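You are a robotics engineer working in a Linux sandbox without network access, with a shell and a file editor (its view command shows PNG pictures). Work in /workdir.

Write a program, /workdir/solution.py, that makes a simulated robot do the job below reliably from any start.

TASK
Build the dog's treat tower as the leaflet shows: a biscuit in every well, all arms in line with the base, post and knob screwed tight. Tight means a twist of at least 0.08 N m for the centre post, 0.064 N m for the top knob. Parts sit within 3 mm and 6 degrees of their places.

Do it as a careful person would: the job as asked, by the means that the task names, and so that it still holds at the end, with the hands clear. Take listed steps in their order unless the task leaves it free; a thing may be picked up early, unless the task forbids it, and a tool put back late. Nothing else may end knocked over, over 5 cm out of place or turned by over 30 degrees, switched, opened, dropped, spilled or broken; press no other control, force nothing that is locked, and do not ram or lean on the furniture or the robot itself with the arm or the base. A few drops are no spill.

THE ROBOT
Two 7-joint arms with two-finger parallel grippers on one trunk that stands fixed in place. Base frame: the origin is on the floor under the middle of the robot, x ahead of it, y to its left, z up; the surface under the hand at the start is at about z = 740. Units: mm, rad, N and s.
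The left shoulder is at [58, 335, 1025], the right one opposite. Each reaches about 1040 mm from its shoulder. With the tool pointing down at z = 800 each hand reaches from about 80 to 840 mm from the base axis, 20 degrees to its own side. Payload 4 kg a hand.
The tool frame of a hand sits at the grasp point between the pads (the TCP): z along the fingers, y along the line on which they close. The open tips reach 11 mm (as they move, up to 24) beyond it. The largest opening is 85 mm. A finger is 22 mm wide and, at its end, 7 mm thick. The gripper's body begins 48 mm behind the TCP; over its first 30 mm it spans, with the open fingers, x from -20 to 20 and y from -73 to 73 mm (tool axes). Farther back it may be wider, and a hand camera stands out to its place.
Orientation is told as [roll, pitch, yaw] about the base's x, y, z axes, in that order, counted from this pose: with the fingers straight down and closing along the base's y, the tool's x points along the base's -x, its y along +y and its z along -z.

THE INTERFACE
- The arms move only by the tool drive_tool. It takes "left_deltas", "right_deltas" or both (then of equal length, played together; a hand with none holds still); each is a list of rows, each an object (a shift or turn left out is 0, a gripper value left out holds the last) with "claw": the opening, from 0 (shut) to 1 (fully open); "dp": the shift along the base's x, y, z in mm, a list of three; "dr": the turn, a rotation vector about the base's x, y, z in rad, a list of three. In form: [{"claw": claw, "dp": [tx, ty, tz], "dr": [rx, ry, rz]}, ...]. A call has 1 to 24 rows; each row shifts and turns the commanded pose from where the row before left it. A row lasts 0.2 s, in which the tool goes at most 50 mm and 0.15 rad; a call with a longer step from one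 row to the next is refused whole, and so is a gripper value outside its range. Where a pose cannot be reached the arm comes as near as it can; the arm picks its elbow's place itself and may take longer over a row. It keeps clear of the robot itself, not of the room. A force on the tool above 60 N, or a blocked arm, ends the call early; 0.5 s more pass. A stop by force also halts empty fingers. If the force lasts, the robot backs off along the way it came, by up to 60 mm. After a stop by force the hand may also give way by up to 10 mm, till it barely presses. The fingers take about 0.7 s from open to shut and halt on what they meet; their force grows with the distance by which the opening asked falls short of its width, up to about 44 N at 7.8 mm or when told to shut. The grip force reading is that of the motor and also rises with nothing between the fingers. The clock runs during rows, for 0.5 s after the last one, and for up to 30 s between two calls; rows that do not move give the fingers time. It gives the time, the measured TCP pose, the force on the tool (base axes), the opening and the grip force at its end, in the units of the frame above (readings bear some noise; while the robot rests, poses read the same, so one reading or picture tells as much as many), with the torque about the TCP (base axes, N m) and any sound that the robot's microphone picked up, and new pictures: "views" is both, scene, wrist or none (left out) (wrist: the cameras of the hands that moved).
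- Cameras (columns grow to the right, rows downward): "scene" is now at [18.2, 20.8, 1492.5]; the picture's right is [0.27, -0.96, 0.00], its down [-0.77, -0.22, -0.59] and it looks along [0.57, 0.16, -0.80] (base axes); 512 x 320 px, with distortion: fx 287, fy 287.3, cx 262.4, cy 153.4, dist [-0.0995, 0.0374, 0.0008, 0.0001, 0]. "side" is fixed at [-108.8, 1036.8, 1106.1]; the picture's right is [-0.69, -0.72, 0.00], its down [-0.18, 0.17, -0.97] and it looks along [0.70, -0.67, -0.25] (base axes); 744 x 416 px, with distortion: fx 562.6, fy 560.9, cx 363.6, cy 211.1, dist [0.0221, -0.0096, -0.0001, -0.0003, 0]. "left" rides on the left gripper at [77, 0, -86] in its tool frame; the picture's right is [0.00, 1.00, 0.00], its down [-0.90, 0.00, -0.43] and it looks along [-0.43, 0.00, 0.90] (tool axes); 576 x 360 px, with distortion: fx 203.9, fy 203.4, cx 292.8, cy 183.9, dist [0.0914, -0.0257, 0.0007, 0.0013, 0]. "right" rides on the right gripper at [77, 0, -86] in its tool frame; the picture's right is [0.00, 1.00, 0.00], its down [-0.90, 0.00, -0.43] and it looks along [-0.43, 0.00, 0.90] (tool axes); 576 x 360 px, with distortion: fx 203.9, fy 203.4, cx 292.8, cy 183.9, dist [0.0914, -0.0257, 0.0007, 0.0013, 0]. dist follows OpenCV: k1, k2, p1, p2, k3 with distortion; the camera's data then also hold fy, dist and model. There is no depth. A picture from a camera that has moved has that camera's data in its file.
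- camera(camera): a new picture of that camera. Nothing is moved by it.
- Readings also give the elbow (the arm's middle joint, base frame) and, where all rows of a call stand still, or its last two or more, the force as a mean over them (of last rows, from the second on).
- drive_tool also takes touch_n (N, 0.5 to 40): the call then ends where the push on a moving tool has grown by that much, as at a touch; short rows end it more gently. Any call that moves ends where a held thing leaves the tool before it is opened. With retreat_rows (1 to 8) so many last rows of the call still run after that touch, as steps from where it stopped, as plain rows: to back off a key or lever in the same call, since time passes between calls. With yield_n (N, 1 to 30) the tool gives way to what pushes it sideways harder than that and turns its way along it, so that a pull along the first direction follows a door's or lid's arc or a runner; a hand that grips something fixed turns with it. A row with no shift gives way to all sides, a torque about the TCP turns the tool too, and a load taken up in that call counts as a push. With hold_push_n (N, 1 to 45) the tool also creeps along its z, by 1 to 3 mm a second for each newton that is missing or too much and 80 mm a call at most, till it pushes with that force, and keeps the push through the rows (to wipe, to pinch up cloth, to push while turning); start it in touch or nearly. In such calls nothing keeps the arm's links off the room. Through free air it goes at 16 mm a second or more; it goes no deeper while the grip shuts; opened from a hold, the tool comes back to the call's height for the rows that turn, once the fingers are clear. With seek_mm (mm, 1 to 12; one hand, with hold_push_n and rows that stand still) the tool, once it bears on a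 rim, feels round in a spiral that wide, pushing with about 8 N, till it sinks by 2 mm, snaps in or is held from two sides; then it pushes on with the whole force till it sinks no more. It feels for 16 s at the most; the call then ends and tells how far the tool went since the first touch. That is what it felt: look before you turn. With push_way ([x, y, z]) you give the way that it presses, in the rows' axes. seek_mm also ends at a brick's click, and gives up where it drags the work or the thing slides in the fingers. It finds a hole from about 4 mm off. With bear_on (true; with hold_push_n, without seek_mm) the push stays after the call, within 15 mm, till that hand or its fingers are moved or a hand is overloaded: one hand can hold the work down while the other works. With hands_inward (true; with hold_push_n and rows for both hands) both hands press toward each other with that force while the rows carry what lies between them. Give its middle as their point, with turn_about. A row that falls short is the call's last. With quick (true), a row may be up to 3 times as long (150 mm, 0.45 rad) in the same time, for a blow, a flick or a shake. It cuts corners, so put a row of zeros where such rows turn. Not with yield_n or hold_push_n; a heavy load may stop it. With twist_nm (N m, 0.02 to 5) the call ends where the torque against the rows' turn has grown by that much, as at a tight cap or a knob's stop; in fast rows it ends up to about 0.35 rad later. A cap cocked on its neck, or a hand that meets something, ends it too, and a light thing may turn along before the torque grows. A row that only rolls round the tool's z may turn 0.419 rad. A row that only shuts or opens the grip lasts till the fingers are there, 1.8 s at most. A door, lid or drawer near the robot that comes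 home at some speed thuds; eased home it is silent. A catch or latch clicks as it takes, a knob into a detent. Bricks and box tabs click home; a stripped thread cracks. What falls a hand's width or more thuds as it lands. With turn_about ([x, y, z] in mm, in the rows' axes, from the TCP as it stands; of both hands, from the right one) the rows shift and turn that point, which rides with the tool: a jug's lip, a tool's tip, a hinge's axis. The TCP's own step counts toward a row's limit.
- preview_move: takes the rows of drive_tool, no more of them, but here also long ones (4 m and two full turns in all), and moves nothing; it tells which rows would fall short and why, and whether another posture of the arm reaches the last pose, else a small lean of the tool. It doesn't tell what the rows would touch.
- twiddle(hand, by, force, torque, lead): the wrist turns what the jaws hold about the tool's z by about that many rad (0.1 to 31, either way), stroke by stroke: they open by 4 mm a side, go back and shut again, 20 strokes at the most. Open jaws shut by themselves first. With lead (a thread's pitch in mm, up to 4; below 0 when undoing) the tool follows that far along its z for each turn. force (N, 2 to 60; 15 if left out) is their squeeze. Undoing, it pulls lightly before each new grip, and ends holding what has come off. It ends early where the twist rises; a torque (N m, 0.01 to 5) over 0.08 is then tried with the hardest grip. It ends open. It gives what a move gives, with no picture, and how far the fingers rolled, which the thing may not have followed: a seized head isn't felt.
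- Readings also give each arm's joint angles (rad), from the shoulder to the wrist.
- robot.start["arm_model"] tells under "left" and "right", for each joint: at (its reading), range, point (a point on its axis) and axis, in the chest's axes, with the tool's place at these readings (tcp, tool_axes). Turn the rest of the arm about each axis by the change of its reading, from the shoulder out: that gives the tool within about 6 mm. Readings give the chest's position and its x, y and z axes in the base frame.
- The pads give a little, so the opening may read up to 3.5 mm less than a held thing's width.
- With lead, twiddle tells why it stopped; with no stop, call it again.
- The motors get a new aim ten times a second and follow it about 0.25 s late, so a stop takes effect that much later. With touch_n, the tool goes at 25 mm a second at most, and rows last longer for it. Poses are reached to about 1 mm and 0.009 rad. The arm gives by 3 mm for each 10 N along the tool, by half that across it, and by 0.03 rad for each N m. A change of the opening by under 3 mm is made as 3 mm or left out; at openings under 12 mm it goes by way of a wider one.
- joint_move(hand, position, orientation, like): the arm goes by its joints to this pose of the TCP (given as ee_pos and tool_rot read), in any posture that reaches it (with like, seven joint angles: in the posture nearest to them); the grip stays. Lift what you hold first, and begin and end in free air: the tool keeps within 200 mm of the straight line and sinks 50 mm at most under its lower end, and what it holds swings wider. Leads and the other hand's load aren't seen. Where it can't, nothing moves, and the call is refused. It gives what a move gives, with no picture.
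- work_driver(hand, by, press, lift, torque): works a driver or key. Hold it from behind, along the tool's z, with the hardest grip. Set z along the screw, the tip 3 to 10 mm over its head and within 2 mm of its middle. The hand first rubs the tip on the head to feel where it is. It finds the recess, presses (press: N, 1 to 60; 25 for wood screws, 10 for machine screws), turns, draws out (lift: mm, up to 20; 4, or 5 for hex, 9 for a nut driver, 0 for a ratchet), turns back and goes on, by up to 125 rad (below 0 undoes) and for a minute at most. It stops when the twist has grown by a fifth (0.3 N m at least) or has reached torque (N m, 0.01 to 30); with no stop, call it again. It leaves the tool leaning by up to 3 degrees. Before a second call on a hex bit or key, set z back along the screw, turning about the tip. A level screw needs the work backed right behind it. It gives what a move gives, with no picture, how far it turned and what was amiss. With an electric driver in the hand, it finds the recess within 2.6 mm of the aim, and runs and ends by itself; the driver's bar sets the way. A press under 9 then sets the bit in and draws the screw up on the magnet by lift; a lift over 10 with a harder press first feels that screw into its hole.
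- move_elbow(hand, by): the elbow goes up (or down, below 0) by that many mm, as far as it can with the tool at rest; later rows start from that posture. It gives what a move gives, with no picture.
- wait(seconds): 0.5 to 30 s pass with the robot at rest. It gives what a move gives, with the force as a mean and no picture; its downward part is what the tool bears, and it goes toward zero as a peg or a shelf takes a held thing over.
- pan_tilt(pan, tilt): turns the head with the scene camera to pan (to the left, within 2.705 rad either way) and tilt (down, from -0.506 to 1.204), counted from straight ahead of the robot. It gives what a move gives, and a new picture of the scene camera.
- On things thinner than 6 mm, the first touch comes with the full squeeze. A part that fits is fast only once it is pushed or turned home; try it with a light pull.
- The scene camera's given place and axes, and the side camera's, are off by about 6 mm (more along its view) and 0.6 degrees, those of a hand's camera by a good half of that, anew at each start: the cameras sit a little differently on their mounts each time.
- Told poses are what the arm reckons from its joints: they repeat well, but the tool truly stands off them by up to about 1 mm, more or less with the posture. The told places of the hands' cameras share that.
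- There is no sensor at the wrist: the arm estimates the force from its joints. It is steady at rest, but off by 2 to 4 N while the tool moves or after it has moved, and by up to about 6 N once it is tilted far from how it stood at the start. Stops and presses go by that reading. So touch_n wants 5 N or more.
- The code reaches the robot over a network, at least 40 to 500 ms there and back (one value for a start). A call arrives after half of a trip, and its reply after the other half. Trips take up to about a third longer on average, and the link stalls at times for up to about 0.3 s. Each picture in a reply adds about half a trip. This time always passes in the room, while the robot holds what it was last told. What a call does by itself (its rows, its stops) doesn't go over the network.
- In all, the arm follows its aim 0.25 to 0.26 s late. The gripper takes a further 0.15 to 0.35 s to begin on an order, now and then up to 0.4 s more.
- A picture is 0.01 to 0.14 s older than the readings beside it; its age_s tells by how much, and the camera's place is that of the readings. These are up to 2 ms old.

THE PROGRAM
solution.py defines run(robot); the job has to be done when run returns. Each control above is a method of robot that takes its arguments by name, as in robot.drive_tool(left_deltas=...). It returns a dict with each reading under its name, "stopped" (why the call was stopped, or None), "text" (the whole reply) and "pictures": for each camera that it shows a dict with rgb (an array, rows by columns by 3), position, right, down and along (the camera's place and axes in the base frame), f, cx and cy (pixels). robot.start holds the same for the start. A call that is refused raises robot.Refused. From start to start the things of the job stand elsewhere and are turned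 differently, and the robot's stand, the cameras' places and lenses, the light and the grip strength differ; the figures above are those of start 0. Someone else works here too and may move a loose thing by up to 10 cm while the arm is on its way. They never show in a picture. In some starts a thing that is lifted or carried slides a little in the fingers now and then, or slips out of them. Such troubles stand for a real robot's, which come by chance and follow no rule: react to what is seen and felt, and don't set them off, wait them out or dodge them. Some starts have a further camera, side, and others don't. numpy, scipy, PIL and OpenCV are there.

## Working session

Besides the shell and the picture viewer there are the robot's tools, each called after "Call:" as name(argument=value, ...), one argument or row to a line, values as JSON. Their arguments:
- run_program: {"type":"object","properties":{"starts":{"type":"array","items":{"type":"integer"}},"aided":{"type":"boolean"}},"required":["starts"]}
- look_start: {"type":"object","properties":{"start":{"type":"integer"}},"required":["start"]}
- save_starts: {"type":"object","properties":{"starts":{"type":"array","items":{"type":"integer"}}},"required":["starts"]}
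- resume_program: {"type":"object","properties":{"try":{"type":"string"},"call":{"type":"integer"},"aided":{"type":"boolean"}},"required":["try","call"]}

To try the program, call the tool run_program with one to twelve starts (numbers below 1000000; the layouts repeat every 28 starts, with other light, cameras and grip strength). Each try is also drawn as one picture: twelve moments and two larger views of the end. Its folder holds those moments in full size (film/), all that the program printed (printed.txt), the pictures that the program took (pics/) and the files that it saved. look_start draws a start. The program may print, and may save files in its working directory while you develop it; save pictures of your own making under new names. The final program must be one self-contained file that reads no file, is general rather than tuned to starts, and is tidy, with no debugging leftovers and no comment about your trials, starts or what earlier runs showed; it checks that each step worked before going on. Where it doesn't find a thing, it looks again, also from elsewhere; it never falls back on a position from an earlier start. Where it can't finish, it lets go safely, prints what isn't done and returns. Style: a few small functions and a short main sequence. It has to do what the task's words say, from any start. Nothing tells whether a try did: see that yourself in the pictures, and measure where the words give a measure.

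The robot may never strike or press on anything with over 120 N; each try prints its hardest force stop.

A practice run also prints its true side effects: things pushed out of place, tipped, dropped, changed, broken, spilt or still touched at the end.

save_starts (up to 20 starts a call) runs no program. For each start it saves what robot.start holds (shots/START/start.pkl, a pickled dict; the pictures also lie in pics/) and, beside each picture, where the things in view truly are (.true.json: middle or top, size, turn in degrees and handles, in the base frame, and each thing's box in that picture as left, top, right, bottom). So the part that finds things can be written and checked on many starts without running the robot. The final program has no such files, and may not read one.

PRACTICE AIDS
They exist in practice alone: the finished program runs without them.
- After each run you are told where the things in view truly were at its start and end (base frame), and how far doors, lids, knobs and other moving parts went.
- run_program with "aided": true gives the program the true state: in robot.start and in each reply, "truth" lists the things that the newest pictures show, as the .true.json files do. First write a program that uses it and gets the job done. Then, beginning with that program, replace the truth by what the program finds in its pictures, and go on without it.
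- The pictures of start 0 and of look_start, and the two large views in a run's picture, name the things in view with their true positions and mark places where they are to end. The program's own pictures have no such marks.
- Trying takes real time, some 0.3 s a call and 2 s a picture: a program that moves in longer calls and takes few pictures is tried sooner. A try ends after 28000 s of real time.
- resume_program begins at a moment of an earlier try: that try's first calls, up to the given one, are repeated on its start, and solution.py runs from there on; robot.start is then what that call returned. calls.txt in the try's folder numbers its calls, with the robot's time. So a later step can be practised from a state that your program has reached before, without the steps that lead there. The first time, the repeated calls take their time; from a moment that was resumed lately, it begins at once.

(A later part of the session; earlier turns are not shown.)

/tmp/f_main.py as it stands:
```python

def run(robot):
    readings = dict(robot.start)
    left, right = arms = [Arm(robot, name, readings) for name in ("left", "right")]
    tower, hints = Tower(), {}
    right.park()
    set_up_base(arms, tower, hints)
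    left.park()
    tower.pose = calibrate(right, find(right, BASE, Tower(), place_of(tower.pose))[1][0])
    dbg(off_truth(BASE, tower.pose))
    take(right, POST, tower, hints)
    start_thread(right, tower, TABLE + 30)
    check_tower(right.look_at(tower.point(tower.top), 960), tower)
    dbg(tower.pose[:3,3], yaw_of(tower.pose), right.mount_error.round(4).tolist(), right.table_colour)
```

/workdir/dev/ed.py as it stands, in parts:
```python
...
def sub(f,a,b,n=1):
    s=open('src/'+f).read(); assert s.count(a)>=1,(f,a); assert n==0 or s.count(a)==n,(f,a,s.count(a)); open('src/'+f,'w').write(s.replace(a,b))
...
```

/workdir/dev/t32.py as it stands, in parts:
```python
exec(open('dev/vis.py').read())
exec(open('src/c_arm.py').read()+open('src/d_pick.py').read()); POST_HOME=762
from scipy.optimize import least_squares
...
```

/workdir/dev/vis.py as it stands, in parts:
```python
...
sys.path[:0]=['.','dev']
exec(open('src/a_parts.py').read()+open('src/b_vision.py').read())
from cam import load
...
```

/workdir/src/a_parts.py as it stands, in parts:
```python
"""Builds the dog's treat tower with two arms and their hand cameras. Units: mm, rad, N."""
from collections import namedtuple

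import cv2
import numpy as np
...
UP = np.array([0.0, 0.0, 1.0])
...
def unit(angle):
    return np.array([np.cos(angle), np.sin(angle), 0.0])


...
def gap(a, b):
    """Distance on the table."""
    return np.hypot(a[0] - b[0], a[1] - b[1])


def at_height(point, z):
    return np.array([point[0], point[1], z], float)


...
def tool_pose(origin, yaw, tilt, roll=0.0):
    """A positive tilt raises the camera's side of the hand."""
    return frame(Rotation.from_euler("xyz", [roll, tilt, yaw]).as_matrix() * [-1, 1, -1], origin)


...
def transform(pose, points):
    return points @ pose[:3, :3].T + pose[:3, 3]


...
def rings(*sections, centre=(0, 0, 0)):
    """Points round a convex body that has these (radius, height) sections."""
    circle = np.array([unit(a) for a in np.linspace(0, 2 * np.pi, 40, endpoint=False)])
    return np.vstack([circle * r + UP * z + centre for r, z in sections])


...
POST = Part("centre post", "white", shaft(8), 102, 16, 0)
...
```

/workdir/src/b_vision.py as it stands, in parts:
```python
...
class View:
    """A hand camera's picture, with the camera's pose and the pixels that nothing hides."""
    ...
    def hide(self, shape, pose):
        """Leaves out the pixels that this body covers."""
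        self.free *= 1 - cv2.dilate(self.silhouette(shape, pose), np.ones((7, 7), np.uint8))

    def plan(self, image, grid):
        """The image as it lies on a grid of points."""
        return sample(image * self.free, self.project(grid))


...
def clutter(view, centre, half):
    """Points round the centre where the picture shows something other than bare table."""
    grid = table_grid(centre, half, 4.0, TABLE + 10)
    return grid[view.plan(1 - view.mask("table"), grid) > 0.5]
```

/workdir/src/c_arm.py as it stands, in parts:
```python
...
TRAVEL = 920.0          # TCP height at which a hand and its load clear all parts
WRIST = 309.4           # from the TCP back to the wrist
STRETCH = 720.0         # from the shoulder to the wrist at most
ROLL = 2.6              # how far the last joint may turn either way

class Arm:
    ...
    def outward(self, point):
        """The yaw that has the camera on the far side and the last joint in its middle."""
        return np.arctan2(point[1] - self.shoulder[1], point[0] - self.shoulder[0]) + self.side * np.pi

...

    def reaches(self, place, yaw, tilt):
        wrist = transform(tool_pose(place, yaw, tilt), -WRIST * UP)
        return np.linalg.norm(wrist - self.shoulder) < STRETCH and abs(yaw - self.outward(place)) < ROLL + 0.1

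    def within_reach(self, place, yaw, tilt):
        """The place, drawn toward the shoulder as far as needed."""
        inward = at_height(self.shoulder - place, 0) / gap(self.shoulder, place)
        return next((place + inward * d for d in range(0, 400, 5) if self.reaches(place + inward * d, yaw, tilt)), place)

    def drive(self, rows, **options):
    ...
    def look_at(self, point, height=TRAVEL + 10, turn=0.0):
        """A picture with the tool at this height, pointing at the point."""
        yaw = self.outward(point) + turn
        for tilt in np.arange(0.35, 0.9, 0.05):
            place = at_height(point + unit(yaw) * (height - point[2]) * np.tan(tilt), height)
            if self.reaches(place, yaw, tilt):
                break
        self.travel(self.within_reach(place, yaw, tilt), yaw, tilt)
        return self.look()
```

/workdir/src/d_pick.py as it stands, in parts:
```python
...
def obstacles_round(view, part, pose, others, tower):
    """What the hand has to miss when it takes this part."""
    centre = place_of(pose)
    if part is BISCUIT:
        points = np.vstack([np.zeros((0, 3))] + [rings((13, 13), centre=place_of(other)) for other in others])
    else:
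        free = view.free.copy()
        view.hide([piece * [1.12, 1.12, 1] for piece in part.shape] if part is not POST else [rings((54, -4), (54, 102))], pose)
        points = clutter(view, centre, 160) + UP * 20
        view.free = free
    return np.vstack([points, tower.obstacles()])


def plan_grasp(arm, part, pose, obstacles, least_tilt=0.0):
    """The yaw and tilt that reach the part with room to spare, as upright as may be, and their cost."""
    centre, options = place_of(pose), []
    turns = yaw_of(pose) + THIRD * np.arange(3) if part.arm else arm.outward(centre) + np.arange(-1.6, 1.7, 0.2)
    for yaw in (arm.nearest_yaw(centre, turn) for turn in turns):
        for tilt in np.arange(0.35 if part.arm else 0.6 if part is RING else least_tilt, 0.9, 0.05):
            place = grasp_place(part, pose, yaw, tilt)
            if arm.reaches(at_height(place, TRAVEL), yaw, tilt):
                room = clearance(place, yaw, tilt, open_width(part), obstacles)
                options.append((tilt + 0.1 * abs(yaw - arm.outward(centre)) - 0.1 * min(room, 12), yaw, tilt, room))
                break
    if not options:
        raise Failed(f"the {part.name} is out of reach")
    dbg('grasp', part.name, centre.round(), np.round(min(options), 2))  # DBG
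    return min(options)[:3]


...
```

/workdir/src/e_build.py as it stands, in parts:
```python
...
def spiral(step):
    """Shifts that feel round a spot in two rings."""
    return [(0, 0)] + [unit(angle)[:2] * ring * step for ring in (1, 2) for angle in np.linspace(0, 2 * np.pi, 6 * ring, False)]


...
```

```bash
cd /workdir && cat src/e_build.py src/f_main.py src/z_dbg.py build.py dev/ed.py
```

```text
# ---------------------------------------------------------------- building

POST_HOME = TABLE + 22          # height of the post's lower end when it is screwed home
POST_TIP = POST_HOME + POST.height
CATCH = 3.0                     # a threaded part sinks by this much when it has found its place

# A threaded part, the heights of its underside where its thread begins and ends, its turns
# between them, and the TCP's height above its underside for screwing.
Thread = namedtuple("Thread", "part entry home turns grip")
POST_THREAD = Thread(POST, TABLE + BASE.height, POST_HOME, 4, 72)
KNOB_THREAD = Thread(KNOB, POST_TIP, POST_TIP - 12, 6, 27)


def spiral(step):
    """Shifts that feel round a spot in two rings."""
    return [(0, 0)] + [unit(angle)[:2] * ring * step for ring in (1, 2) for angle in np.linspace(0, 2 * np.pi, 6 * ring, False)]


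def place_for(arm, point, yaw, tilt):
    """Where the TCP goes to have the load's origin at the point."""
    return point - transform(tool_pose(np.zeros(3), yaw, tilt), place_of(arm.hold))


def levelling_tilt(arm):
    return np.arctan2(arm.hold[0, 2], -arm.hold[2, 2])


def check_load(arm, view):
    """Sees how the load sits in the fingers now, and hides it in the picture."""
    spread = (4, 1, 2, 0.004, 0.06, 0.02) if arm.load.arm else (2, 0.7, 2, 0, 0.03, 0)
    found = fit([view], [arm.load], view.tool @ arm.hold, spread)
    dbg('load', arm.load.name, round(found.share, 2), fit.last[0][[0, 1, 2, 3, 4, 5, 12]].round(2), off_truth(arm.load, found.pose))  # DBG
    if found.share > 0.35:
        arm.hold = np.linalg.inv(view.tool) @ found.pose
    view.hide(arm.load.shape, view.tool @ arm.hold)


def check_tower(view, tower):
    """Brings the tower's pose up to date, also if it has moved; tells by how much it has turned."""
    top, z = next((part, z) for part, z in reversed(tower.layers) if part.arm)
    guesses = [tower.pose] + [pose for _, pose in search(view, top, place_of(tower.pose), 240, TABLE + z)[:1]]
    found = max((fit([view], tower.parts(), level_pose(at_height(place_of(pose), TABLE), yaw_of(pose)), ON_TABLE)
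                 for pose in guesses), key=lambda each: each.points)
    turn = wrap(yaw_of(found.pose) - yaw_of(tower.pose), THIRD)
    dbg('tower', found.points, (place_of(found.pose) - place_of(tower.pose)).round(1)[:2], round(turn, 3), off_truth(BASE, found.pose))  # DBG
    if found.points < 55:
        raise Failed("the tower is not to be seen")
    tower.pose = level_pose(place_of(found.pose), yaw_of(tower.pose) + turn)
    return turn


def bring(arm, tower, yaw):
    """Carries the load up to the tower and looks at both."""
    tilt = levelling_tilt(arm)
    place = at_height(place_for(arm, tower.point(0), yaw, tilt) + unit(yaw) * (45 + 100 * min(tilt, 0.4)), TRAVEL)
    arm.travel(arm.within_reach(place, yaw, tilt), yaw, tilt)
    view = arm.look()
    check_load(arm, view)
    check_tower(view, tower)


def hover(arm, point, yaw, within=0.6):
    """Holds the load level, with its origin at the point and turned to yaw."""
    tilt = levelling_tilt(arm)
    yaw -= yaw_of(tool_pose(np.zeros(3), 0, tilt) @ arm.hold)
    place = place_for(arm, point, yaw, tilt)
    move = arm.travel if gap(place, arm.place) > 20 else arm.go
    move(place, yaw, tilt, within)


def sight_post(arm, tower, yaw):
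    """Looks through the load's hole at the post's shoulder. Returns where that is."""
    shoulder = tower.point(POST_HOME + 90)
    ray = transform(tool_pose(np.zeros(3), yaw, levelling_tilt(arm)), place_of(arm.hold) - MOUNT)
    hover(arm, shoulder + ray * 55 / ray[2], yaw, within=1.5)
    view = arm.look()
    check_load(arm, view)
    hole = [view.silhouette([rings((8, z))], view.tool @ arm.hold) for z in (0, arm.load.height)]
    view.free = np.maximum(view.free, hole[0] * hole[1])
    found = fit([view], [SHOULDER], level_pose(shoulder), (2, 2, 0, 0, 0, 0))
    dbg('sight', round(found.share, 2), found.points, fit.last[0][[0, 1, 12]].round(2), off_truth(POST, found.pose))  # DBG
    return place_of(found.pose) if found.share > 0.5 else shoulder


def load_height(arm):
    return place_of(arm.pose @ arm.hold)[2]


def rub(arm):
    """Rubs the load lightly round on what it rests on; tells whether it has dropped."""
    rest = arm.place[2]
    for step in np.diff([(0, 0, 0)] + [(*shift, -2) for shift in spiral(1.1)], axis=0):
        arm.drive([{"dp": step.tolist()}])
        dbg('rub', (arm.place - [0, 0, rest]).round(1), arm.reading('wrist_force'))  # DBG
        if arm.place[2] < rest - 1.3:
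            return True
    return False


def thread_on(arm, part, tower):
    """Lowers a plate or the ring over the post onto the top layer."""
    def heading():
        return arm.nearest_yaw(tower.point(0), yaw_of(tower.pose), THIRD) if part.arm else arm.outward(tower.point(0))

    def goes_down():
        arm.lower(load_height(arm) - tower.top + 2)
        dbg('down', (place_of(arm.pose @ arm.hold) - tower.point(tower.top)).round(1), arm.reading('wrist_force'))  # DBG
        return load_height(arm) < tower.top + 5.5

    bring(arm, tower, heading())
    for _ in range(3):
        hover(arm, sight_post(arm, tower, heading()) + UP * 10, heading())
        dbg('over', (place_of(arm.pose @ arm.hold) - tower.point(0))[:2].round(1))  # DBG
        if goes_down() or rub(arm) and goes_down():
            arm.release(open_width(part) - 6)
            return
        arm.go(arm.place + UP * (POST_TIP + 8 - load_height(arm)), step=15)
    raise Failed(f"the {part.name} does not go over the post")


def start_thread(arm, tower, entry):
    """Feels for the place where the load sinks into its thread, which begins at this height."""
    yaw = arm.outward(tower.point(0))
    bring(arm, tower, yaw)
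    beside = unit(yaw + np.pi / 2) * 11
    hover(arm, tower.point(entry + 15) + beside, yaw, within=4)
    check_load(arm, arm.look())
    hover(arm, tower.point(entry + 7) + beside, yaw)
    if not arm.lower(16, step=3):
        raise Failed(f"nothing bears the {arm.load.name}")
    rim = load_height(arm)
    dbg('rim', round(rim - entry, 1))  # DBG
    for shift in spiral(1.5):
        arm.go(arm.place + UP * (rim + 4 - load_height(arm)))
        hover(arm, tower.point(rim + 4) + [*shift, 0], yaw)
        over = (place_of(arm.pose @ arm.hold) - tower.point(0))[:2].round(1)  # DBG
        arm.lower(12, step=3)
        dbg('feel', over, round(load_height(arm) - rim, 1), arm.reading('wrist_force'))  # DBG
        if -CATCH - 3 < load_height(arm) - rim < -CATCH + 1.2:
            arm.release(open_width(arm.load))
            return
    raise Failed(f"the {arm.load.name} does not find its thread")


def well_yaw(arm, tower, well):
    """The yaw that has the fingers close across the well's arm."""
    return arm.nearest_yaw(tower.point(0, well, BLUE.arm), yaw_of(tower.pose) + well * THIRD, np.pi)


def well_tilt(arm, tower, well):
    point = tower.point(tower.top + 50, well, BLUE.arm)
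    return next((tilt for tilt in np.arange(0, 0.6, 0.05) if arm.reaches(point, well_yaw(arm, tower, well), tilt)), 0.6)


def fill_well(arm, tower, well):
    """Lowers the biscuit into the well as far as the fingers can go, and lets go."""
    bring(arm, tower, well_yaw(arm, tower, well))
    hover(arm, tower.point(tower.top + 16, well, BLUE.arm), well_yaw(arm, tower, well), within=4)
    check_load(arm, arm.look())
    hover(arm, tower.point(tower.top + 8, well, BLUE.arm), well_yaw(arm, tower, well))
    depth = arm.place[2] - finger_reach(BISCUIT.width) * np.cos(arm.tilt) - 11 * abs(np.sin(arm.tilt)) - tower.top - 1.5
    goal = arm.place[2] - depth
    if arm.lower(depth, step=4) and arm.place[2] > goal + 2.5:
        raise Failed("the biscuit does not enter the well")
    arm.release(BISCUIT.width + 8)


def stroke(arm, tower, thread, left, angle, press=0.0):
    """Turns the part clockwise by the angle, when it has so much left to go, and opens again.
    Returns the torque that opening let go."""
    lead = (thread.entry - CATCH - thread.home) / (2 * np.pi * thread.turns)
    axis = tower.point(thread.home + thread.grip + left * lead)
    start = arm.outward(axis) + angle / 2
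    count = int(np.ceil(abs(start - arm.yaw) / 0.4))
    if count > 2:
        arm.drive([{"dr": [0, 0, (start - arm.yaw) / count]}] * count)
    arm.go(axis, start, 0, within=0.8)
    arm.grip(0)
    if not -5 < arm.reading("grip_width") - thread.part.width < 3:
        raise Failed(f"the fingers have not got the {thread.part.name}")
    count = int(np.ceil(angle / (0.4 if angle > 1 else 0.15)))
    arm.drive([{"dp": [0, 0, -press]}] + [{"dr": [0, 0, -angle / count], "dp": [0, 0, -lead * angle / count]}] * count)
    torque = arm.reading("wrist_torque")[2]
    arm.grip(thread.part.width + 15)
    return torque - arm.reading("wrist_torque")[2]


def screw_tight(arm, tower, thread, strokes):
    """Uses up the long strokes, then goes on in short ones until the whole tower turns along
    or the pads slip on the post, either of which takes more than the twist that is asked."""
    part = thread.part
    arm.grip(open_width(part))
    arm.travel(tower.point(thread.entry + thread.grip + 52), arm.outward(tower.point(0)) + ROLL * bool(strokes), 0)
    check_tower(arm.look(), tower)
    while strokes:
        stroke(arm, tower, thread, sum(strokes), strokes[0], press=2)
        strokes.pop(0)
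    for short in range(10):
        twist = stroke(arm, tower, thread, 0, 0.6, press=3 if part is POST and short % 2 == 0 else 0)
        turn = check_tower(arm.look(), tower)
        dbg('short', short, round(twist, 2), round(turn, 2))  # DBG
        if turn < -0.07 or part is POST and short and (twist > 0.1 or turn < -0.03):
            return
    raise Failed(f"the {part.name} does not come tight")


def look_aslant(arm, tower):
    """A picture of the tower from above and aside, which shows its lower layers too."""
    arm.grip(85)
    aside = unit(arm.outward(tower.point(0)) - arm.side * np.pi / 2) * 1.5 * (tower.top - TABLE)
    view = arm.look_at(tower.point(tower.top) + aside, tower.top + 170)
    check_tower(view, tower)
    return view


def seen_at(view, part, pose):
    """The part's pose if it is seen at or near this one."""
    found = fit([view], [part], pose, (5, 5, 0, 0, 0, 0.1 if part.arm else 0))
    dbg('seen', part.name, round(found.share, 2), (place_of(found.pose) - place_of(pose)).round(1)[:2], round(np.degrees(yaw_of(found.pose) - yaw_of(pose)), 1), off_truth(part, found.pose))  # DBG
    return found.pose if found.share > 0.5 else None


def is_at(arm, tower, part, z, well=None):
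    """Looks whether the part sits at this height on the tower's axis, or in the given well."""
    view = look_aslant(arm, tower)
    point = tower.point(z) if well is None else tower.point(z, well, BLUE.arm)
    pose = seen_at(view, POST._replace(shape=shaft(12)) if part is POST else part, level_pose(point, yaw_of(tower.pose)))
    return pose is not None and bool(gap(place_of(pose), point) < (3 if well is None else 7.5))


# ---------------------------------------------------------------- the job

class Job:
    def __init__(self, robot):
        readings = dict(robot.start)
        self.left, self.right = self.arms = [Arm(robot, name, readings) for name in ("left", "right")]
        self.troubles = (Failed, robot.Refused)
        self.tower, self.hints, self.busy = Tower(), {}, self.right

    def attempt(self, arm, what, step, tries=6):
        """Runs the step with the other arm parked, again after a trouble, until it tells that it is done."""
        if self.busy is not arm:
            self.busy.park()
            self.busy = arm
        dbg('=====', what)  # DBG
        for _ in range(tries):
            try:
                if step() is not False:
                    return
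            except self.troubles as trouble:
                print(f"{what}: {trouble}")
                dbg('TROUBLE', trouble)  # DBG
                if not arm.load:
                    arm.grip(min(85, arm.reading("grip_width") + 15))
                arm.rise()
        raise Failed(what)

    def add(self, arm, part, put, in_place, least_tilt=0.0):
        """Takes such a part and puts it on, until it is seen in its place."""
        tried = False

        def step():
            nonlocal tried
            if tried and not arm.load and in_place():
                return True
            tried = True
            if not arm.load:
                take(arm, part, self.tower, self.hints, least_tilt)
            put()
            return in_place()

        self.attempt(arm, f"putting on the {part.name}", step)

    def set_up(self):
        self.attempt(self.left, "setting up the base", lambda: set_up_base(self.arms, self.tower))
        self.attempt(self.right, "measuring the base", lambda: calibrate(self.right, self.tower))

    def screw_on(self, thread):
        arm, tower, part = self.right, self.tower, thread.part
        self.add(arm, part, lambda: start_thread(arm, tower, thread.entry), lambda: is_at(arm, tower, part, thread.entry - CATCH))
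        tower.has_post = True
        angle = 2 * np.pi * thread.turns - 0.3
        strokes = list(np.diff([*np.arange(0, angle, 2 * ROLL), angle]))
        self.attempt(arm, f"tightening the {part.name}", lambda: screw_tight(arm, tower, thread, strokes), 3)

    def stack(self, arm, part):
        tower = self.tower
        self.add(arm, part, lambda: thread_on(arm, part, tower), lambda: is_at(arm, tower, part, tower.top))
        tower.layers.append((part, tower.top - TABLE))

    def fill(self, well):
        arm, tower = self.right, self.tower
        self.add(arm, BISCUIT, lambda: fill_well(arm, tower, well),
                 lambda: is_at(arm, tower, BISCUIT, tower.top - 15, well), well_tilt(arm, tower, well))


def run(robot):
    job = Job(robot)
    try:
        job.set_up()
        job.screw_on(POST_THREAD)
        for tier in (BLUE, YELLOW, RED):
            job.stack(job.left, tier)
            for well in range(3):
                if SKIP: break  # DBG
                job.fill(well)
        job.stack(job.right, COVER)
        job.stack(job.right, RING)
        job.screw_on(KNOB_THREAD)
        print("The tower is built.")
    except job.troubles as trouble:
        print(f"Not done: {trouble}, and the steps after it.")
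    job.busy.park()
    job.busy.look_at(job.tower.point(800), 1000); dbg('END', SPY.truth)  # DBG

SKIP=False
class Spy:
    def __init__(s, robot): s.r=robot; s.truth=None; s.clock=0; s.n=0
    def __getattr__(s,k):
        a=getattr(s.r,k)
        if not callable(a) or k=='Refused': return a
        def f(**kw):
            r=a(**kw); s.n+=1
            if r.get('truth') is not None and r.get('pictures'): s.truth=r['truth']
            if r.get('truth') and r.get('pictures'):
                odd=[(t['name'],t['centre'],t['tilt']) for t in r['truth'] if t['tilt']>3 or t['centre'][2]<740]
                if odd: dbg('ODD',odd)
            if 'thud' in r.get('text','') or 'crack' in r.get('text',''): dbg('SOUND',[l for l in r['text'].splitlines() if 'thud' in l or 'crack' in l])
            if 'clock' in r: s.clock=r['clock']
            return r
        return f
def dbg(*a):
    print(f'[{SPY.n} {SPY.clock:.0f}]',*[str(x).replace('  ',' ') for x in a],file=open('log.txt','a'))
def off_truth(part,pose):
    out=[]
    for t in SPY.truth or []:
        if part.name in t['name']:
            a=np.radians(t['yaw']+90); c=np.array([*t['centre'][:2],t['foot_top_z'][0]])
            if part.arm: c=c-unit(a)*(18 if 'base' in t['name'] else 16.5)
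            out.append((gap(c,place_of(pose)),(place_of(pose)-c).round(1).tolist(),round(np.degrees(wrap(yaw_of(pose)-a,THIRD)),1) if part.arm else '',t['tilt']))
    return 'T'+' '.join(map(str,min(out)[1:])) if out else ''
np.set_printoptions(suppress=True,linewidth=200)
main_run=run
def run(robot):
    global SPY
    SPY=Spy(robot); main_run(SPY)
import sys,glob
final=len(sys.argv)>1 and sys.argv[1]=='final'
src=''.join(open(f).read() for f in sorted(glob.glob('src/*.py')) if not(final and 'z_dbg' in f))
if final: src=''.join(l for l in src.splitlines(True) if '# DBG' not in l)
open('solution.py','w').write(src.rstrip()+'\n'); compile(src,'s','exec'); print(len(src.splitlines()),'lines')
import re
def sub(f,a,b,n=1):
    s=open('src/'+f).read(); assert s.count(a)>=1,(f,a); assert n==0 or s.count(a)==n,(f,a,s.count(a)); open('src/'+f,'w').write(s.replace(a,b))
def setdef(f,name,text):
    """replace a top-level def/class"""
    s=open('src/'+f).read(); m=re.search(r'^(def|class) '+name+r'\b.*?(?=^\S(?<![ )\]])|\Z)',s,re.S|re.M) 
    i=re.search(r'^(def|class) '+name+r'\b',s,re.M).start(); j=s.find('\n\n\n',i); j=len(s) if j<0 else j+3
    t=text.strip('\n'); open('src/'+f,'w').write(s[:i]+(t+('\n\n\n' if j<len(s) else '\n') if t else '')+s[j:])
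```

```bash
cd /workdir && ls runs | tail -20 && cat dev/rep.py && python3 dev/rep.py 020 | head -80 && ls runs/020_start1 && nproc
```

```text
010_start9
011_start0
012_start0
013_start9
014_start9
015_start9
016_start9
017_start9
018_start9
019_start0
019_start1
019_start12
020_start1
020_start2
020_start3
020_start4
020_start5
020_start6
020_start7
020_start8
import sys,glob,re,ast,numpy as np
def rep(d):
    L=open(d+'/log.txt').read().splitlines(); out=[d.split('/')[-1]]
    end=[l for l in L if '] END ' in l]
    if end and 'None' not in end[-1][-6:]:
        T=ast.literal_eval(end[-1].split(' END ')[1]); post=[t for t in T if 'post' in t['name']]; b=[t for t in T if 'base' in t['name']]
        if b:
            a=np.radians(b[0]['yaw']+90); u=lambda a:np.array([np.cos(a),np.sin(a)]); c=np.array(b[0]['centre'][:2])-18*u(a)
            if post and post[0]['centre'][2]>805: c=(c+np.array(post[0]['centre'][:2]))/2
            e=[min(np.linalg.norm(np.array(t['centre'][:2])-c-66*u(a+k*2*np.pi/3)) for k in range(3)) for t in T if 'bisc' in t['name']]
            y=[(t['yaw']-b[0]['yaw']+60)%120-60 for t in T if t['size'][0]>100 and 'base' not in t['name']]
            out+=['bisc',np.round(e,1).tolist(),'yaw',y]
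    print(*out)
    print('   rubs',[len(re.findall('] rub',s)) for s in '\n'.join(L).split('=====') if 'sight' in s],'sights',sum('] sight' in l for l in L),'feels',sum('] feel' in l for l in L),'short',[' '.join(l.split()[-2:]) for l in L if '] short' in l])
    seen=set()
    for l in L:
        if re.search('LOST|TROUBLE|SOUND|] stop|ODD',l):
            k=l.split(']',1)[1]
            if k not in seen and len(seen)<int(N): print('   ',l[:170])
            seen.add(k)
N=8
for d in sorted(sum([glob.glob(f'runs/{a}*') for a in sys.argv[1:]],[])): rep(d)
020_start1 bisc [3.1, 3.2, 1.3, 1.3, 0.7, 1.0, 0.8, 1.8, 2.1] yaw [0.0, 1.0, 1.0, 1.0]
   rubs [0, 0, 0, 0, 0] sights 5 feels 2 short ['0.36 -0.0', '0.17 -0.13', '0.09 -0.14']
020_start2 bisc [1.4, 0.4, 1.1, 2.5, 0.3, 1.7, 2.1, 0.5, 1.7] yaw [0.0, 0.0, 0.0, -1.0]
   rubs [0, 0, 0, 0, 0] sights 5 feels 2 short ['0.22 -0.02', '0.05 -0.13', '0.33 -0.09']
    [365 529] TROUBLE the tower is not to be seen
020_start3 bisc [0.8, 1.7, 2.7, 2.6, 2.1, 3.1, 3.8, 2.5, 1.9] yaw [1.0, 2.0, 2.0, 2.0]
   rubs [0, 0, 0, 0, 0] sights 5 feels 2 short ['0.22 -0.01', '0.32 -0.02', '0.27 -0.05', '0.25 -0.13']
    [144 238] ODD [('blue tier', [552.0, 58.0, 903.0], 4)]
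020_start4 bisc [1.4, 2.5, 3.4, 3.7, 2.8, 3.6, 3.0, 2.0, 3.6] yaw [1.0, 2.0, 2.0, 3.0]
   rubs [0, 0, 0, 0, 0] sights 5 feels 2 short ['0.13 0.0', '0.17 -0.03', '0.19 -0.07', '0.34 -0.09']
020_start5 bisc [1.8, 2.1, 4.4, 1.5, 2.1, 3.9, 1.1, 2.8, 3.0] yaw [1.0, 2.0, 3.0, 3.0]
   rubs [0, 0, 0, 0, 0] sights 5 feels 2 short ['0.22 -0.01', '0.18 -0.05', '0.34 -0.11']
020_start6 bisc [0.4, 0.4, 2.0, 2.3, 1.0, 1.7, 3.5, 1.6, 0.5] yaw [0.0, 0.0, 1.0, 1.0]
   rubs [0, 0, 0, 0, 0] sights 5 feels 2 short ['0.22 -0.01', '0.15 -0.12', '0.14 -0.11']
020_start7 bisc [3.1, 2.5, 1.5, 2.7, 2.1, 2.8, 2.6, 2.6, 1.7] yaw [1.0, 1.0, 1.0, 1.0]
   rubs [1, 12, 0, 0, 0] sights 5 feels 2 short ['0.15 -0.01', '0.08 -0.06', '0.25 -0.09']
020_start8 bisc [0.0, 0.0, 0.0, 1.1, 1.1, 3.1, 1.5, 2.1, 2.3] yaw [0.0, 0.0, 0.0, 0.0]
   rubs [1, 0, 1, 0] sights 5 feels 1 short ['0.14 -0.01', '0.12 -0.01']
    [339 463] ODD [('red tier', [498.0, 83.0, 921.0], 4)]
    [433 573] TROUBLE the green cover is not where it was
    [474 624] TROUBLE the right hand does not get to [ 399. -389. 920.]
    [487 640] TROUBLE the right hand does not get to [ 400. -388. 807.]
    [502 656] TROUBLE the right hand does not get to [ 401. -389. 807.]
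calls.txt
film
film.png
log.txt
pics
printed.txt
solution.py
2
```

```bash
cd /workdir && cut -c1-170 runs/020_start1/log.txt | head -120; tail -25 runs/020_start1/log.txt | cut -c1-200; cat runs/020_start1/printed.txt | head -30
```

```text
[2 7] ===== setting up the base
[17 38] calib [-3.775 0.324 0.69  0.   0.   0.005 0.627 0.229 1.198 -0.005 0.006 -0.001 -0.146] 0.93 rms 0.45
[20 43] slide [698. -44. 740.] (array([-100.,  40.,  0.]), 0)
[20 43] grasp base [698. -44. 740.] [-0.8  2.15 0.35 99. ]
[24 49] hover base 0.97 [-0.2 0.5 0. ] T[-0.2, -0.0, 0.0] 0.4 0 0.21
[27 56] grip 72.0 41.0 [0.4 0.4 1. ]
[31 68] ===== measuring the base
[46 98] calib [ 1.968 -3.01 -0.284 0.   0.   0.002 2.538 -0.227 -1.329 -0.001 0.004 -0.001 -0.265] 0.98 rms 0.4
[46 98] ===== putting on the centre post
[52 108] grasp centre post [ 783. -420. 744.] [-1.05 -3.26 0.15 99. ]
[56 113] hover centre post 0.85 [-0.8 0.1 0. ] T[-0.0, 1.1, 0.0] 0 0.14
[61 122] grip 16.1 41.0 [ 0.3 -0.8 -0.3]
[65 128] load centre post 0.68 [-0.64 -0.32 -0.1  0.  -0.  0.  0.04] T[0.8, 1.5, 4.1] 0
[65 128] tower 206 [-0.1 -0.2] 0.001 T[-0.2, 0.7, 0.0] 0.1 0
[68 132] load centre post 0.59 [-0.42 0.04 1.32 0.  0.04 0.  0.16] T[1.5, 1.5, 5.2] 0
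[70 136] rim 5.2
[74 141] feel [-0.1 0.3] -3.1 [1. 0.6 0.2]
[79 148] tower 189 [-0.2 0.2] -0.001 T[0.5, 0.9, 0.0] 0.1 0
[79 148] seen centre post 1.0 [0. 0.5] 0.0 T[-0.4, 1.1, 0.0] 0
[79 148] ===== tightening the centre post
[83 157] tower 250 [0. 0.] 0.001 T[0.5, 0.9, 0.0] 0.1 0
[116 245] tower 264 [0.1 0. ] -0.001 T[0.6, 1.0, 0.0] 0.0 0
[116 245] short 0 0.36 -0.0
[122 255] tower 280 [-0.4 -0.5] -0.134 T[0.2, 0.9, 0.0] 0.3 0
[122 255] short 1 0.17 -0.13
[124 261] ===== putting on the blue tier
[129 268] grasp blue tier [721. 482. 740.] [-0.84 3.22 0.35 99. ]
[133 274] hover blue tier 0.97 [-0.3 -0.1 0. ] T[-0.5, -0.2, 0.0] 0.3 0 0.44
[136 280] grip 54.1 40.3 [0.3 0.3 0.9]
[140 287] load blue tier 0.94 [-0.22 0.27 0.17 -0.  -0.  -0.  0.11] T[-0.9, 0.2, 0.5] 0.2 0
[140 287] tower 92 [-0.7 -1. ] 0.001 T[-0.5, -0.1, 0.0] 0.4 0
[142 289] load blue tier 0.94 [ 0.02 0.13 0.1 -0.  -0.  0.  0.11] T[-0.4, 0.3, 0.7] 0.3 0
[142 289] sight 0.55 12 [-0.31 0.25 0.26] T[-0.7, -0.5, 90.0] 0
[145 295] over [-0.2 0.3]
[146 300] down [0.2 0.4 0.6] [ 0.6 -0.6 5. ]
[151 307] tower 123 [-0.4 -0.6] 0.002 T[-0.8, -0.7, 0.0] 0.5 0
[151 307] seen blue tier 0.98 [0.6 0. ] 0.2 T[-0.1, -0.2, 0.0] -0.3 0
[152 310] ===== putting on the biscuit
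[157 319] grasp biscuit [ 574. -215. 744.] [-1.18 -3.11 0.  12.18]
[157 319] grasp biscuit [ 614. -221. 744.] [-1.18 -3.14 0.  12.95]
[157 319] grasp biscuit [ 653. -228. 744.] [-1.18 -3.16 0.  13.26]
[161 326] hover biscuit 0.93 [-0.1 -0.  0. ] T[0.1, -0.1, 0.0] 0 -0.46
[164 332] grip 25.3 11.6 [ 0.1 -0. -0.5]
[168 339] load biscuit 1.0 [-0.07 -0.03 -1.85 0.  0.01 0.  -0.37] T[1.3, 0.4, 0.9] 0
[168 339] tower 376 [1.7 1.1] 0.002 T[0.8, 0.4, 0.0] 0.6 0
[171 344] load biscuit 1.0 [ 0.56 -0.09 -1.27 0.  0.01 0.  -0.35] T[0.5, 1.2, 0.0] 1
[179 356] tower 301 [-0.5 0.2] -0.002 T[0.4, 0.6, 0.0] 0.5 0
[179 356] seen biscuit 0.84 [1.1 0.1] 0.0 T[0.4, 1.0, 0.0] 0
[179 356] ===== putting on the biscuit
[182 360] grasp biscuit [ 614. -221. 744.] [-1.2 -2.94 0.  12.27]
[182 360] grasp biscuit [ 653. -228. 744.] [-1.2 -2.96 0.  12.06]
[182 360] grasp biscuit [ 565. -271. 744.] [-1.2 -3.01 0.  12.13]
[186 367] hover biscuit 0.83 [ 0.2 -0.2 0. ] T[1.0, 0.8, 0.0] 0 -0.11
[189 372] grip 25.5 10.8 [-0.7 0.7 0.1]
[193 379] load biscuit 1.0 [ 1.19 -0.27 -0.61 0.  0.01 0.  -0.31] T[0.4, 0.2, 0.8] 0
[193 379] tower 382 [ 0.1 -0.2] 0.001 T[0.5, 0.4, 0.0] 0.6 0
[196 383] load biscuit 1.0 [ 0.53 0.01 -0.82 0.  0.  0.  -0.25] T[0.8, -0.3, -0.6] 0
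[204 398] tower 291 [-0.  0.1] 0.001 T[0.5, 0.5, 0.0] 0.6 0
[204 398] seen biscuit 0.77 [0.4 0.3] 0.0 T[0.3, 0.0, 0.0] 0
[204 398] ===== putting on the biscuit
[207 402] grasp biscuit [ 653. -228. 744.] [-1.19 -2.96 0.  11.87]
[207 402] grasp biscuit [ 565. -270. 744.] [-1.2 -3.01 0.  12.35]
[207 402] grasp biscuit [ 605. -277. 744.] [-1.2 -3.04 0.  12.56]
[211 410] hover biscuit 1.0 [0.1 0.2 0. ] T[0.4, 0.4, 0.0] 0 -0.34
[215 417] grip 25.3 9.8 [0.6 0.5 0.7]
[219 423] load biscuit 0.96 [ 0.27 0.01 -0.34 0.  0.  0.  -0.11] T[0.4, 0.9, 0.5] 0
[219 423] tower 404 [ 0.2 -0.1] -0.0 T[0.6, 0.3, 0.0] 0.6 0
[222 426] load biscuit 1.0 [ 0.41 -0.02 -0.37 0.  0.  0.  -0.14] T[0.5, 0.2, 0.3] 0
[230 439] tower 298 [0.2 0.1] -0.001 T[0.8, 0.4, 0.0] 0.5 0
[230 439] seen biscuit 1.0 [0.7 0.3] 0.0 T[0.2, 0.9, 0.0] 0
[231 442] ===== putting on the yellow tier
[236 448] grasp yellow tier [581. 211. 740.] [-0.82 3.21 0.35 61.12]
[240 454] hover yellow tier 0.97 [-0.7 0.1 0. ] T[-0.6, -0.4, 0.0] -0.2 0 0.49
[243 460] grip 54.1 40.5 [-0.2 -0.1 0.1]
[247 466] load yellow tier 0.95 [ 0.09 -0.  0.54 0.  -0.  0.  0.21] T[-0.9, -0.2, 1.7] -0.4 1
[247 466] tower 94 [-1.1 -0.9] 0.005 T[-0.3, -0.5, 0.0] 0.8 0
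[249 469] load yellow tier 0.95 [ 0.02 0.05 0.05 -0.  -0.  -0.  0.23] T[-0.9, 0.1, 1.1] -0.2 0
[249 469] sight 1.0 24 [-0.34 0.53 0.43] T[-0.6, -0.7, 90.0] 0
[250 471] over [-0.2 0.5]
[251 475] down [ 0.4 0.6 -0.1] [ 0.9 -2.1 4.4]
[256 483] tower 97 [-0.6 -0.4] -0.005 T[-0.9, -0.9, 0.0] 0.5 0
[256 483] seen yellow tier 0.93 [0.6 0.2] 0.6 T[-0.7, -0.7, 0.0] 0.1 0
[257 487] ===== putting on the biscuit
[260 490] grasp biscuit [ 565. -270. 744.] [-1.2 -3.01 0.  12.32]
[260 490] grasp biscuit [ 604. -277. 744.] [-1.2 -3.04 0.  12.09]
[260 490] grasp biscuit [ 644. -283. 744.] [-1.2 -3.05 0.  12.59]
[264 497] hover biscuit 0.93 [0.2 0.2 0. ] T[0.3, 0.9, 0.0] 0 -0.35
[267 503] grip 25.5 11.3 [-0.1 -0.1 0.3]
[271 510] load biscuit 1.0 [ 0.9 -0.07 0.14 0.  0.  0.  -0.11] T[-0.7, 1.2, -0.9] 0
[271 510] tower 319 [1.9 1.7] 0.007 T[1.1, 0.9, 0.0] 0.9 0
[274 514] load biscuit 1.0 [ 0.21 -0.06 -0.49 0.  0.  0.  -0.13] T[-0.3, 0.9, -1.5] 0
[282 527] tower 275 [-0.3 -0.2] -0.0 T[0.8, 0.7, 0.0] 0.9 0
[282 527] seen biscuit 0.68 [2. 0.7] 0.0 T[-0.3, 0.1, 0.0] 0
[282 527] ===== putting on the biscuit
[285 532] grasp biscuit [ 605. -277. 744.] [-1.2 -3.04 0.  12.23]
[285 532] grasp biscuit [ 645. -283. 744.] [-1.2 -3.05 0.  12.77]
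[285 532] grasp biscuit [ 556. -326. 744.] [-1.2 -3.12 0.  18.45]
[289 539] hover biscuit 0.98 [-0.  0.7 0. ] T[0.7, 0.6, 0.0] 0 -0.39
[292 544] grip 25.5 10.2 [-0.3 0.5 0.3]
[296 552] load biscuit 1.0 [ 0.61 -0.2 -0.58 0.  0.01 0.  -0.22] T[0.4, 0.6, 0.2] 0
[296 552] tower 344 [-0.2 0.3] 0.001 T[0.5, 1.0, 0.0] 0.9 0
[299 556] load biscuit 0.96 [ 0.41 -0.06 -0.65 0.  0.  0.  -0.2 ] T[0.1, -0.4, -0.6] 0
[307 569] tower 280 [ 0.1 -0.5] -0.001 T[0.6, 0.5, 0.0] 0.9 0
[307 569] seen biscuit 0.85 [ 0.7 -0.2] 0.0 T[0.6, -0.5, 0.0] 0
[307 569] ===== putting on the biscuit
[310 574] grasp biscuit [ 644. -283. 744.] [-1.2 -3.05 0.  12.41]
[310 574] grasp biscuit [ 556. -326. 744.] [-1.2 -3.12 0.  18.61]
[310 574] grasp biscuit [ 595. -332. 744.] [-1.2 -3.14 0.  18.94]
[314 581] hover biscuit 0.95 [0.3 0.2 0. ] T[0.6, 0.1, 0.0] 0 -0.21
[317 586] grip 25.3 8.8 [ 0.3 0.1 -0.5]
[321 594] load biscuit 1.0 [ 0.8 -0.23 -0.44 0.  0.  0.  -0.22] T[-0.0, 0.2, 0.4] 0
[321 594] tower 330 [0.1 0. ] 0.002 T[0.7, 0.6, 0.0] 1.0 0
[323 596] load biscuit 1.0 [-0.29 -0.13 -0.81 0.  0.  0.  -0.13] T[0.7, 1.2, -0.0] 0
[330 607] tower 285 [-0.  0.2] -0.001 T[0.7, 0.7, 0.0] 0.9 0
[330 607] seen biscuit 0.79 [-0.9 0.1] 0.0 T[-0.3, 0.7, 0.0] 0
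[331 611] ===== putting on the red tier
[336 618] grasp red tier [763. 235. 740.] [-0.8  2.49 0.35 99. ]
[340 624] hover red tier 0.97 [-0.3 0.  0. ] T[-0.6, -0.3, 0.0] -0.3 0 0.39
[343 630] grip 54.1 40.4 [ 0.3 -0.5 0.8]
[347 636] load red tier 0.93 [-0.25 -0.05 0.3  0.  -0.  0.  -0.19] T[0.1, -0.8, 0.9] -0.3 0
[466 840] grip 36.1 41.0 [ 0.3 0.4 -0.2]
[470 848] load spacer ring 1.0 [ 0.56 -0.14 -0.2  0.  0.  0.  -0.05] T[0.0, 0.5, 2.6] 2
[470 848] tower 287 [0. 0.6] -0.001 T[0.4, 1.1, 0.0] 1.2 0
[472 852] load spacer ring 0.98 [ 0.03 0.01 -0.25 0.  0.  0.  -0.05] T[0.1, 0.5, 1.9] 2
[472 852] sight 0.75 15 [-0.4 -0.1  0.12] T[0.1, 0.2, 90.0] 0
[475 857] over [-0.3 -0.1]
[476 859] down [-0.2 0.1 1.4] [-0.6 0.9 -0.3]
[481 866] tower 315 [ 0.2 -0.6] -0.0 T[0.6, 0.5, 0.0] 1.2 0
[481 866] seen spacer ring 0.92 [-0.1 0.1] 0.0 T[0.5, 0.9, 0.0] 0
[481 866] ===== putting on the top knob
[486 874] grasp top knob [ 537. -480. 740.] [-1.2 -3.44 0.  57.45]
[490 880] hover top knob 0.85 [1. 0. 0.]  -0.07
[495 889] grip 41.6 40.7 [-0.1 -0.2 0.2]
[499 896] load top knob 0.54 [ 0.55 -0.21 -0.45 0.  0.  0.  -0.11] 
[499 896] tower 313 [0. 0.6] 0.003 T[0.6, 1.1, 0.0] 1.4 0
[502 900] load top knob 0.52 [ 0.42 -0.01 -1.03 0.  0.  0.  -0.16] 
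[504 905] rim -1.7
[507 909] feel [-0.1 -0.4] -3.3 [0. 0.3 0.1]
[512 916] tower 316 [-0.2 -1.1] -0.005 T[0.4, -0.0, 0.0] 1.1 0
[512 916] seen top knob 0.96 [ 0.8 -0.9] 0.0 
[512 916] ===== tightening the top knob
[515 925] tower 360 [-0.4 0.6] 0.0 T[0.0, 0.6, 0.0] 1.1 0
[561 1060] tower 362 [-0.2 1. ] -0.144 T[0.5, 1.1, 0.0] 0.8 0
[561 1060] short 0 0.09 -0.14
[565 1070] END [{'name': 'puzzle base', 'centre': [617.0, -11.0, 755.0], 'size': [197.0, 180.0, 30.0], 'yaw': -102.0, 'tilt': 0, 'foot_top_z': [740.0, 770.0]}, {'name': 'blue tier', 'centre': [589.0, 
The tower is built.
```

```bash
cd /workdir && cat > /tmp/e1.py <<'EOF'
exec(open('dev/ed.py').read())
# 1. least reach
sub('c_arm.py','''STRETCH = 720.0         # from the shoulder to the wrist at most
''','''FOLD, STRETCH = 265.0, 720.0        # from the shoulder to the wrist, at least and at most
''')
sub('c_arm.py','''    def reaches(self, place, yaw, tilt):
        wrist = transform(tool_pose(place, yaw, tilt), -WRIST * UP)
        return np.linalg.norm(wrist - self.shoulder) < STRETCH and abs(yaw - self.outward(place)) < ROLL + 0.1

    def within_reach(self, place, yaw, tilt):
        """The place, drawn toward the shoulder as far as needed."""
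        inward = at_height(self.shoulder - place, 0) / gap(self.shoulder, place)
        return next((place + inward * d for d in range(0, 400, 5) if self.reaches(place + inward * d, yaw, tilt)), place)
''','''    def span(self, place, yaw, tilt):
        return np.linalg.norm(transform(tool_pose(place, yaw, tilt), -WRIST * UP) - self.shoulder)

    def reaches(self, place, yaw, tilt):
        return FOLD < self.span(place, yaw, tilt) < STRETCH and abs(yaw - self.outward(place)) < ROLL + 0.1

    def within_reach(self, place, yaw, tilt):
        """The place, shifted toward the shoulder or away from it as far as needed."""
        places = (place + unit(self.outward(place)) * shift for shift in sorted(range(-200, 400, 5), key=abs))
        return next((each for each in places if self.reaches(each, yaw, tilt)), place)
''')
sub('c_arm.py','''            if self.reaches(place, yaw, tilt):
                break
        self.travel''','''            if self.span(place, yaw, tilt) < STRETCH:
                break
        self.travel''')
sub('d_pick.py','''            if arm.reaches(at_height(place, TRAVEL), yaw, tilt):''','''            if arm.reaches(place, yaw, tilt) and arm.reaches(at_height(place, TRAVEL), yaw, tilt):''')
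# 3. rub
sub('e_build.py','spiral(1.1)','spiral(1.5)')
sub('e_build.py','''def spiral(step):
    """Shifts that feel round a spot in two rings."""
    return [(0, 0)] + [unit(angle)[:2] * ring * step for ring in (1, 2) for angle in np.linspace(0, 2 * np.pi, 6 * ring, False)]


''','')
sub('e_build.py','spiral(1.5)','SPIRAL',0)
sub('e_build.py','''# A threaded part, the heights''','''# Shifts that feel round a spot in two rings.
SPIRAL = [(0, 0)] + [unit(angle)[:2] * 1.5 * ring for ring in (1, 2) for angle in np.linspace(0, 2 * np.pi, 6 * ring, False)]

# A threaded part, the heights''')
# 4. View.without
sub('b_vision.py','''    def plan(self, image, grid):''','''    def without(self, shape, pose):
        """A copy that leaves them out."""
        view = copy(self)
        view.hide(shape, pose)
        return view

    def plan(self, image, grid):''')
sub('b_vision.py','''        self.free *= 1 - cv2.dilate(''','''        self.free = self.free * (1 - cv2.dilate(''')
sub('b_vision.py','''np.ones((7, 7), np.uint8))
''','''np.ones((7, 7), np.uint8)))
''')
sub('a_parts.py','from collections import namedtuple\n','from collections import namedtuple\nfrom copy import copy\n')
sub('d_pick.py','''        free = view.free.copy()
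        view.hide([piece * [1.12, 1.12, 1] for piece in part.shape] if part is not POST else [rings((54, -4), (54, 102))], pose)
        points = clutter(view, centre, 160) + UP * 20
        view.free = free
''','''        own = [rings((54, -4), (54, 102))] if part is POST else [piece * [1.12, 1.12, 1] for piece in part.shape]
        points = clutter(view.without(own, pose), centre, 160) + UP * 20
''')
EOF
python3 /tmp/e1.py && python3 build.py && grep -h -A3 'LOST' runs/0*/log.txt | cut -c1-260 | head -30; grep -l LOST runs/0*/log.txt
```

```text
1030 lines
```

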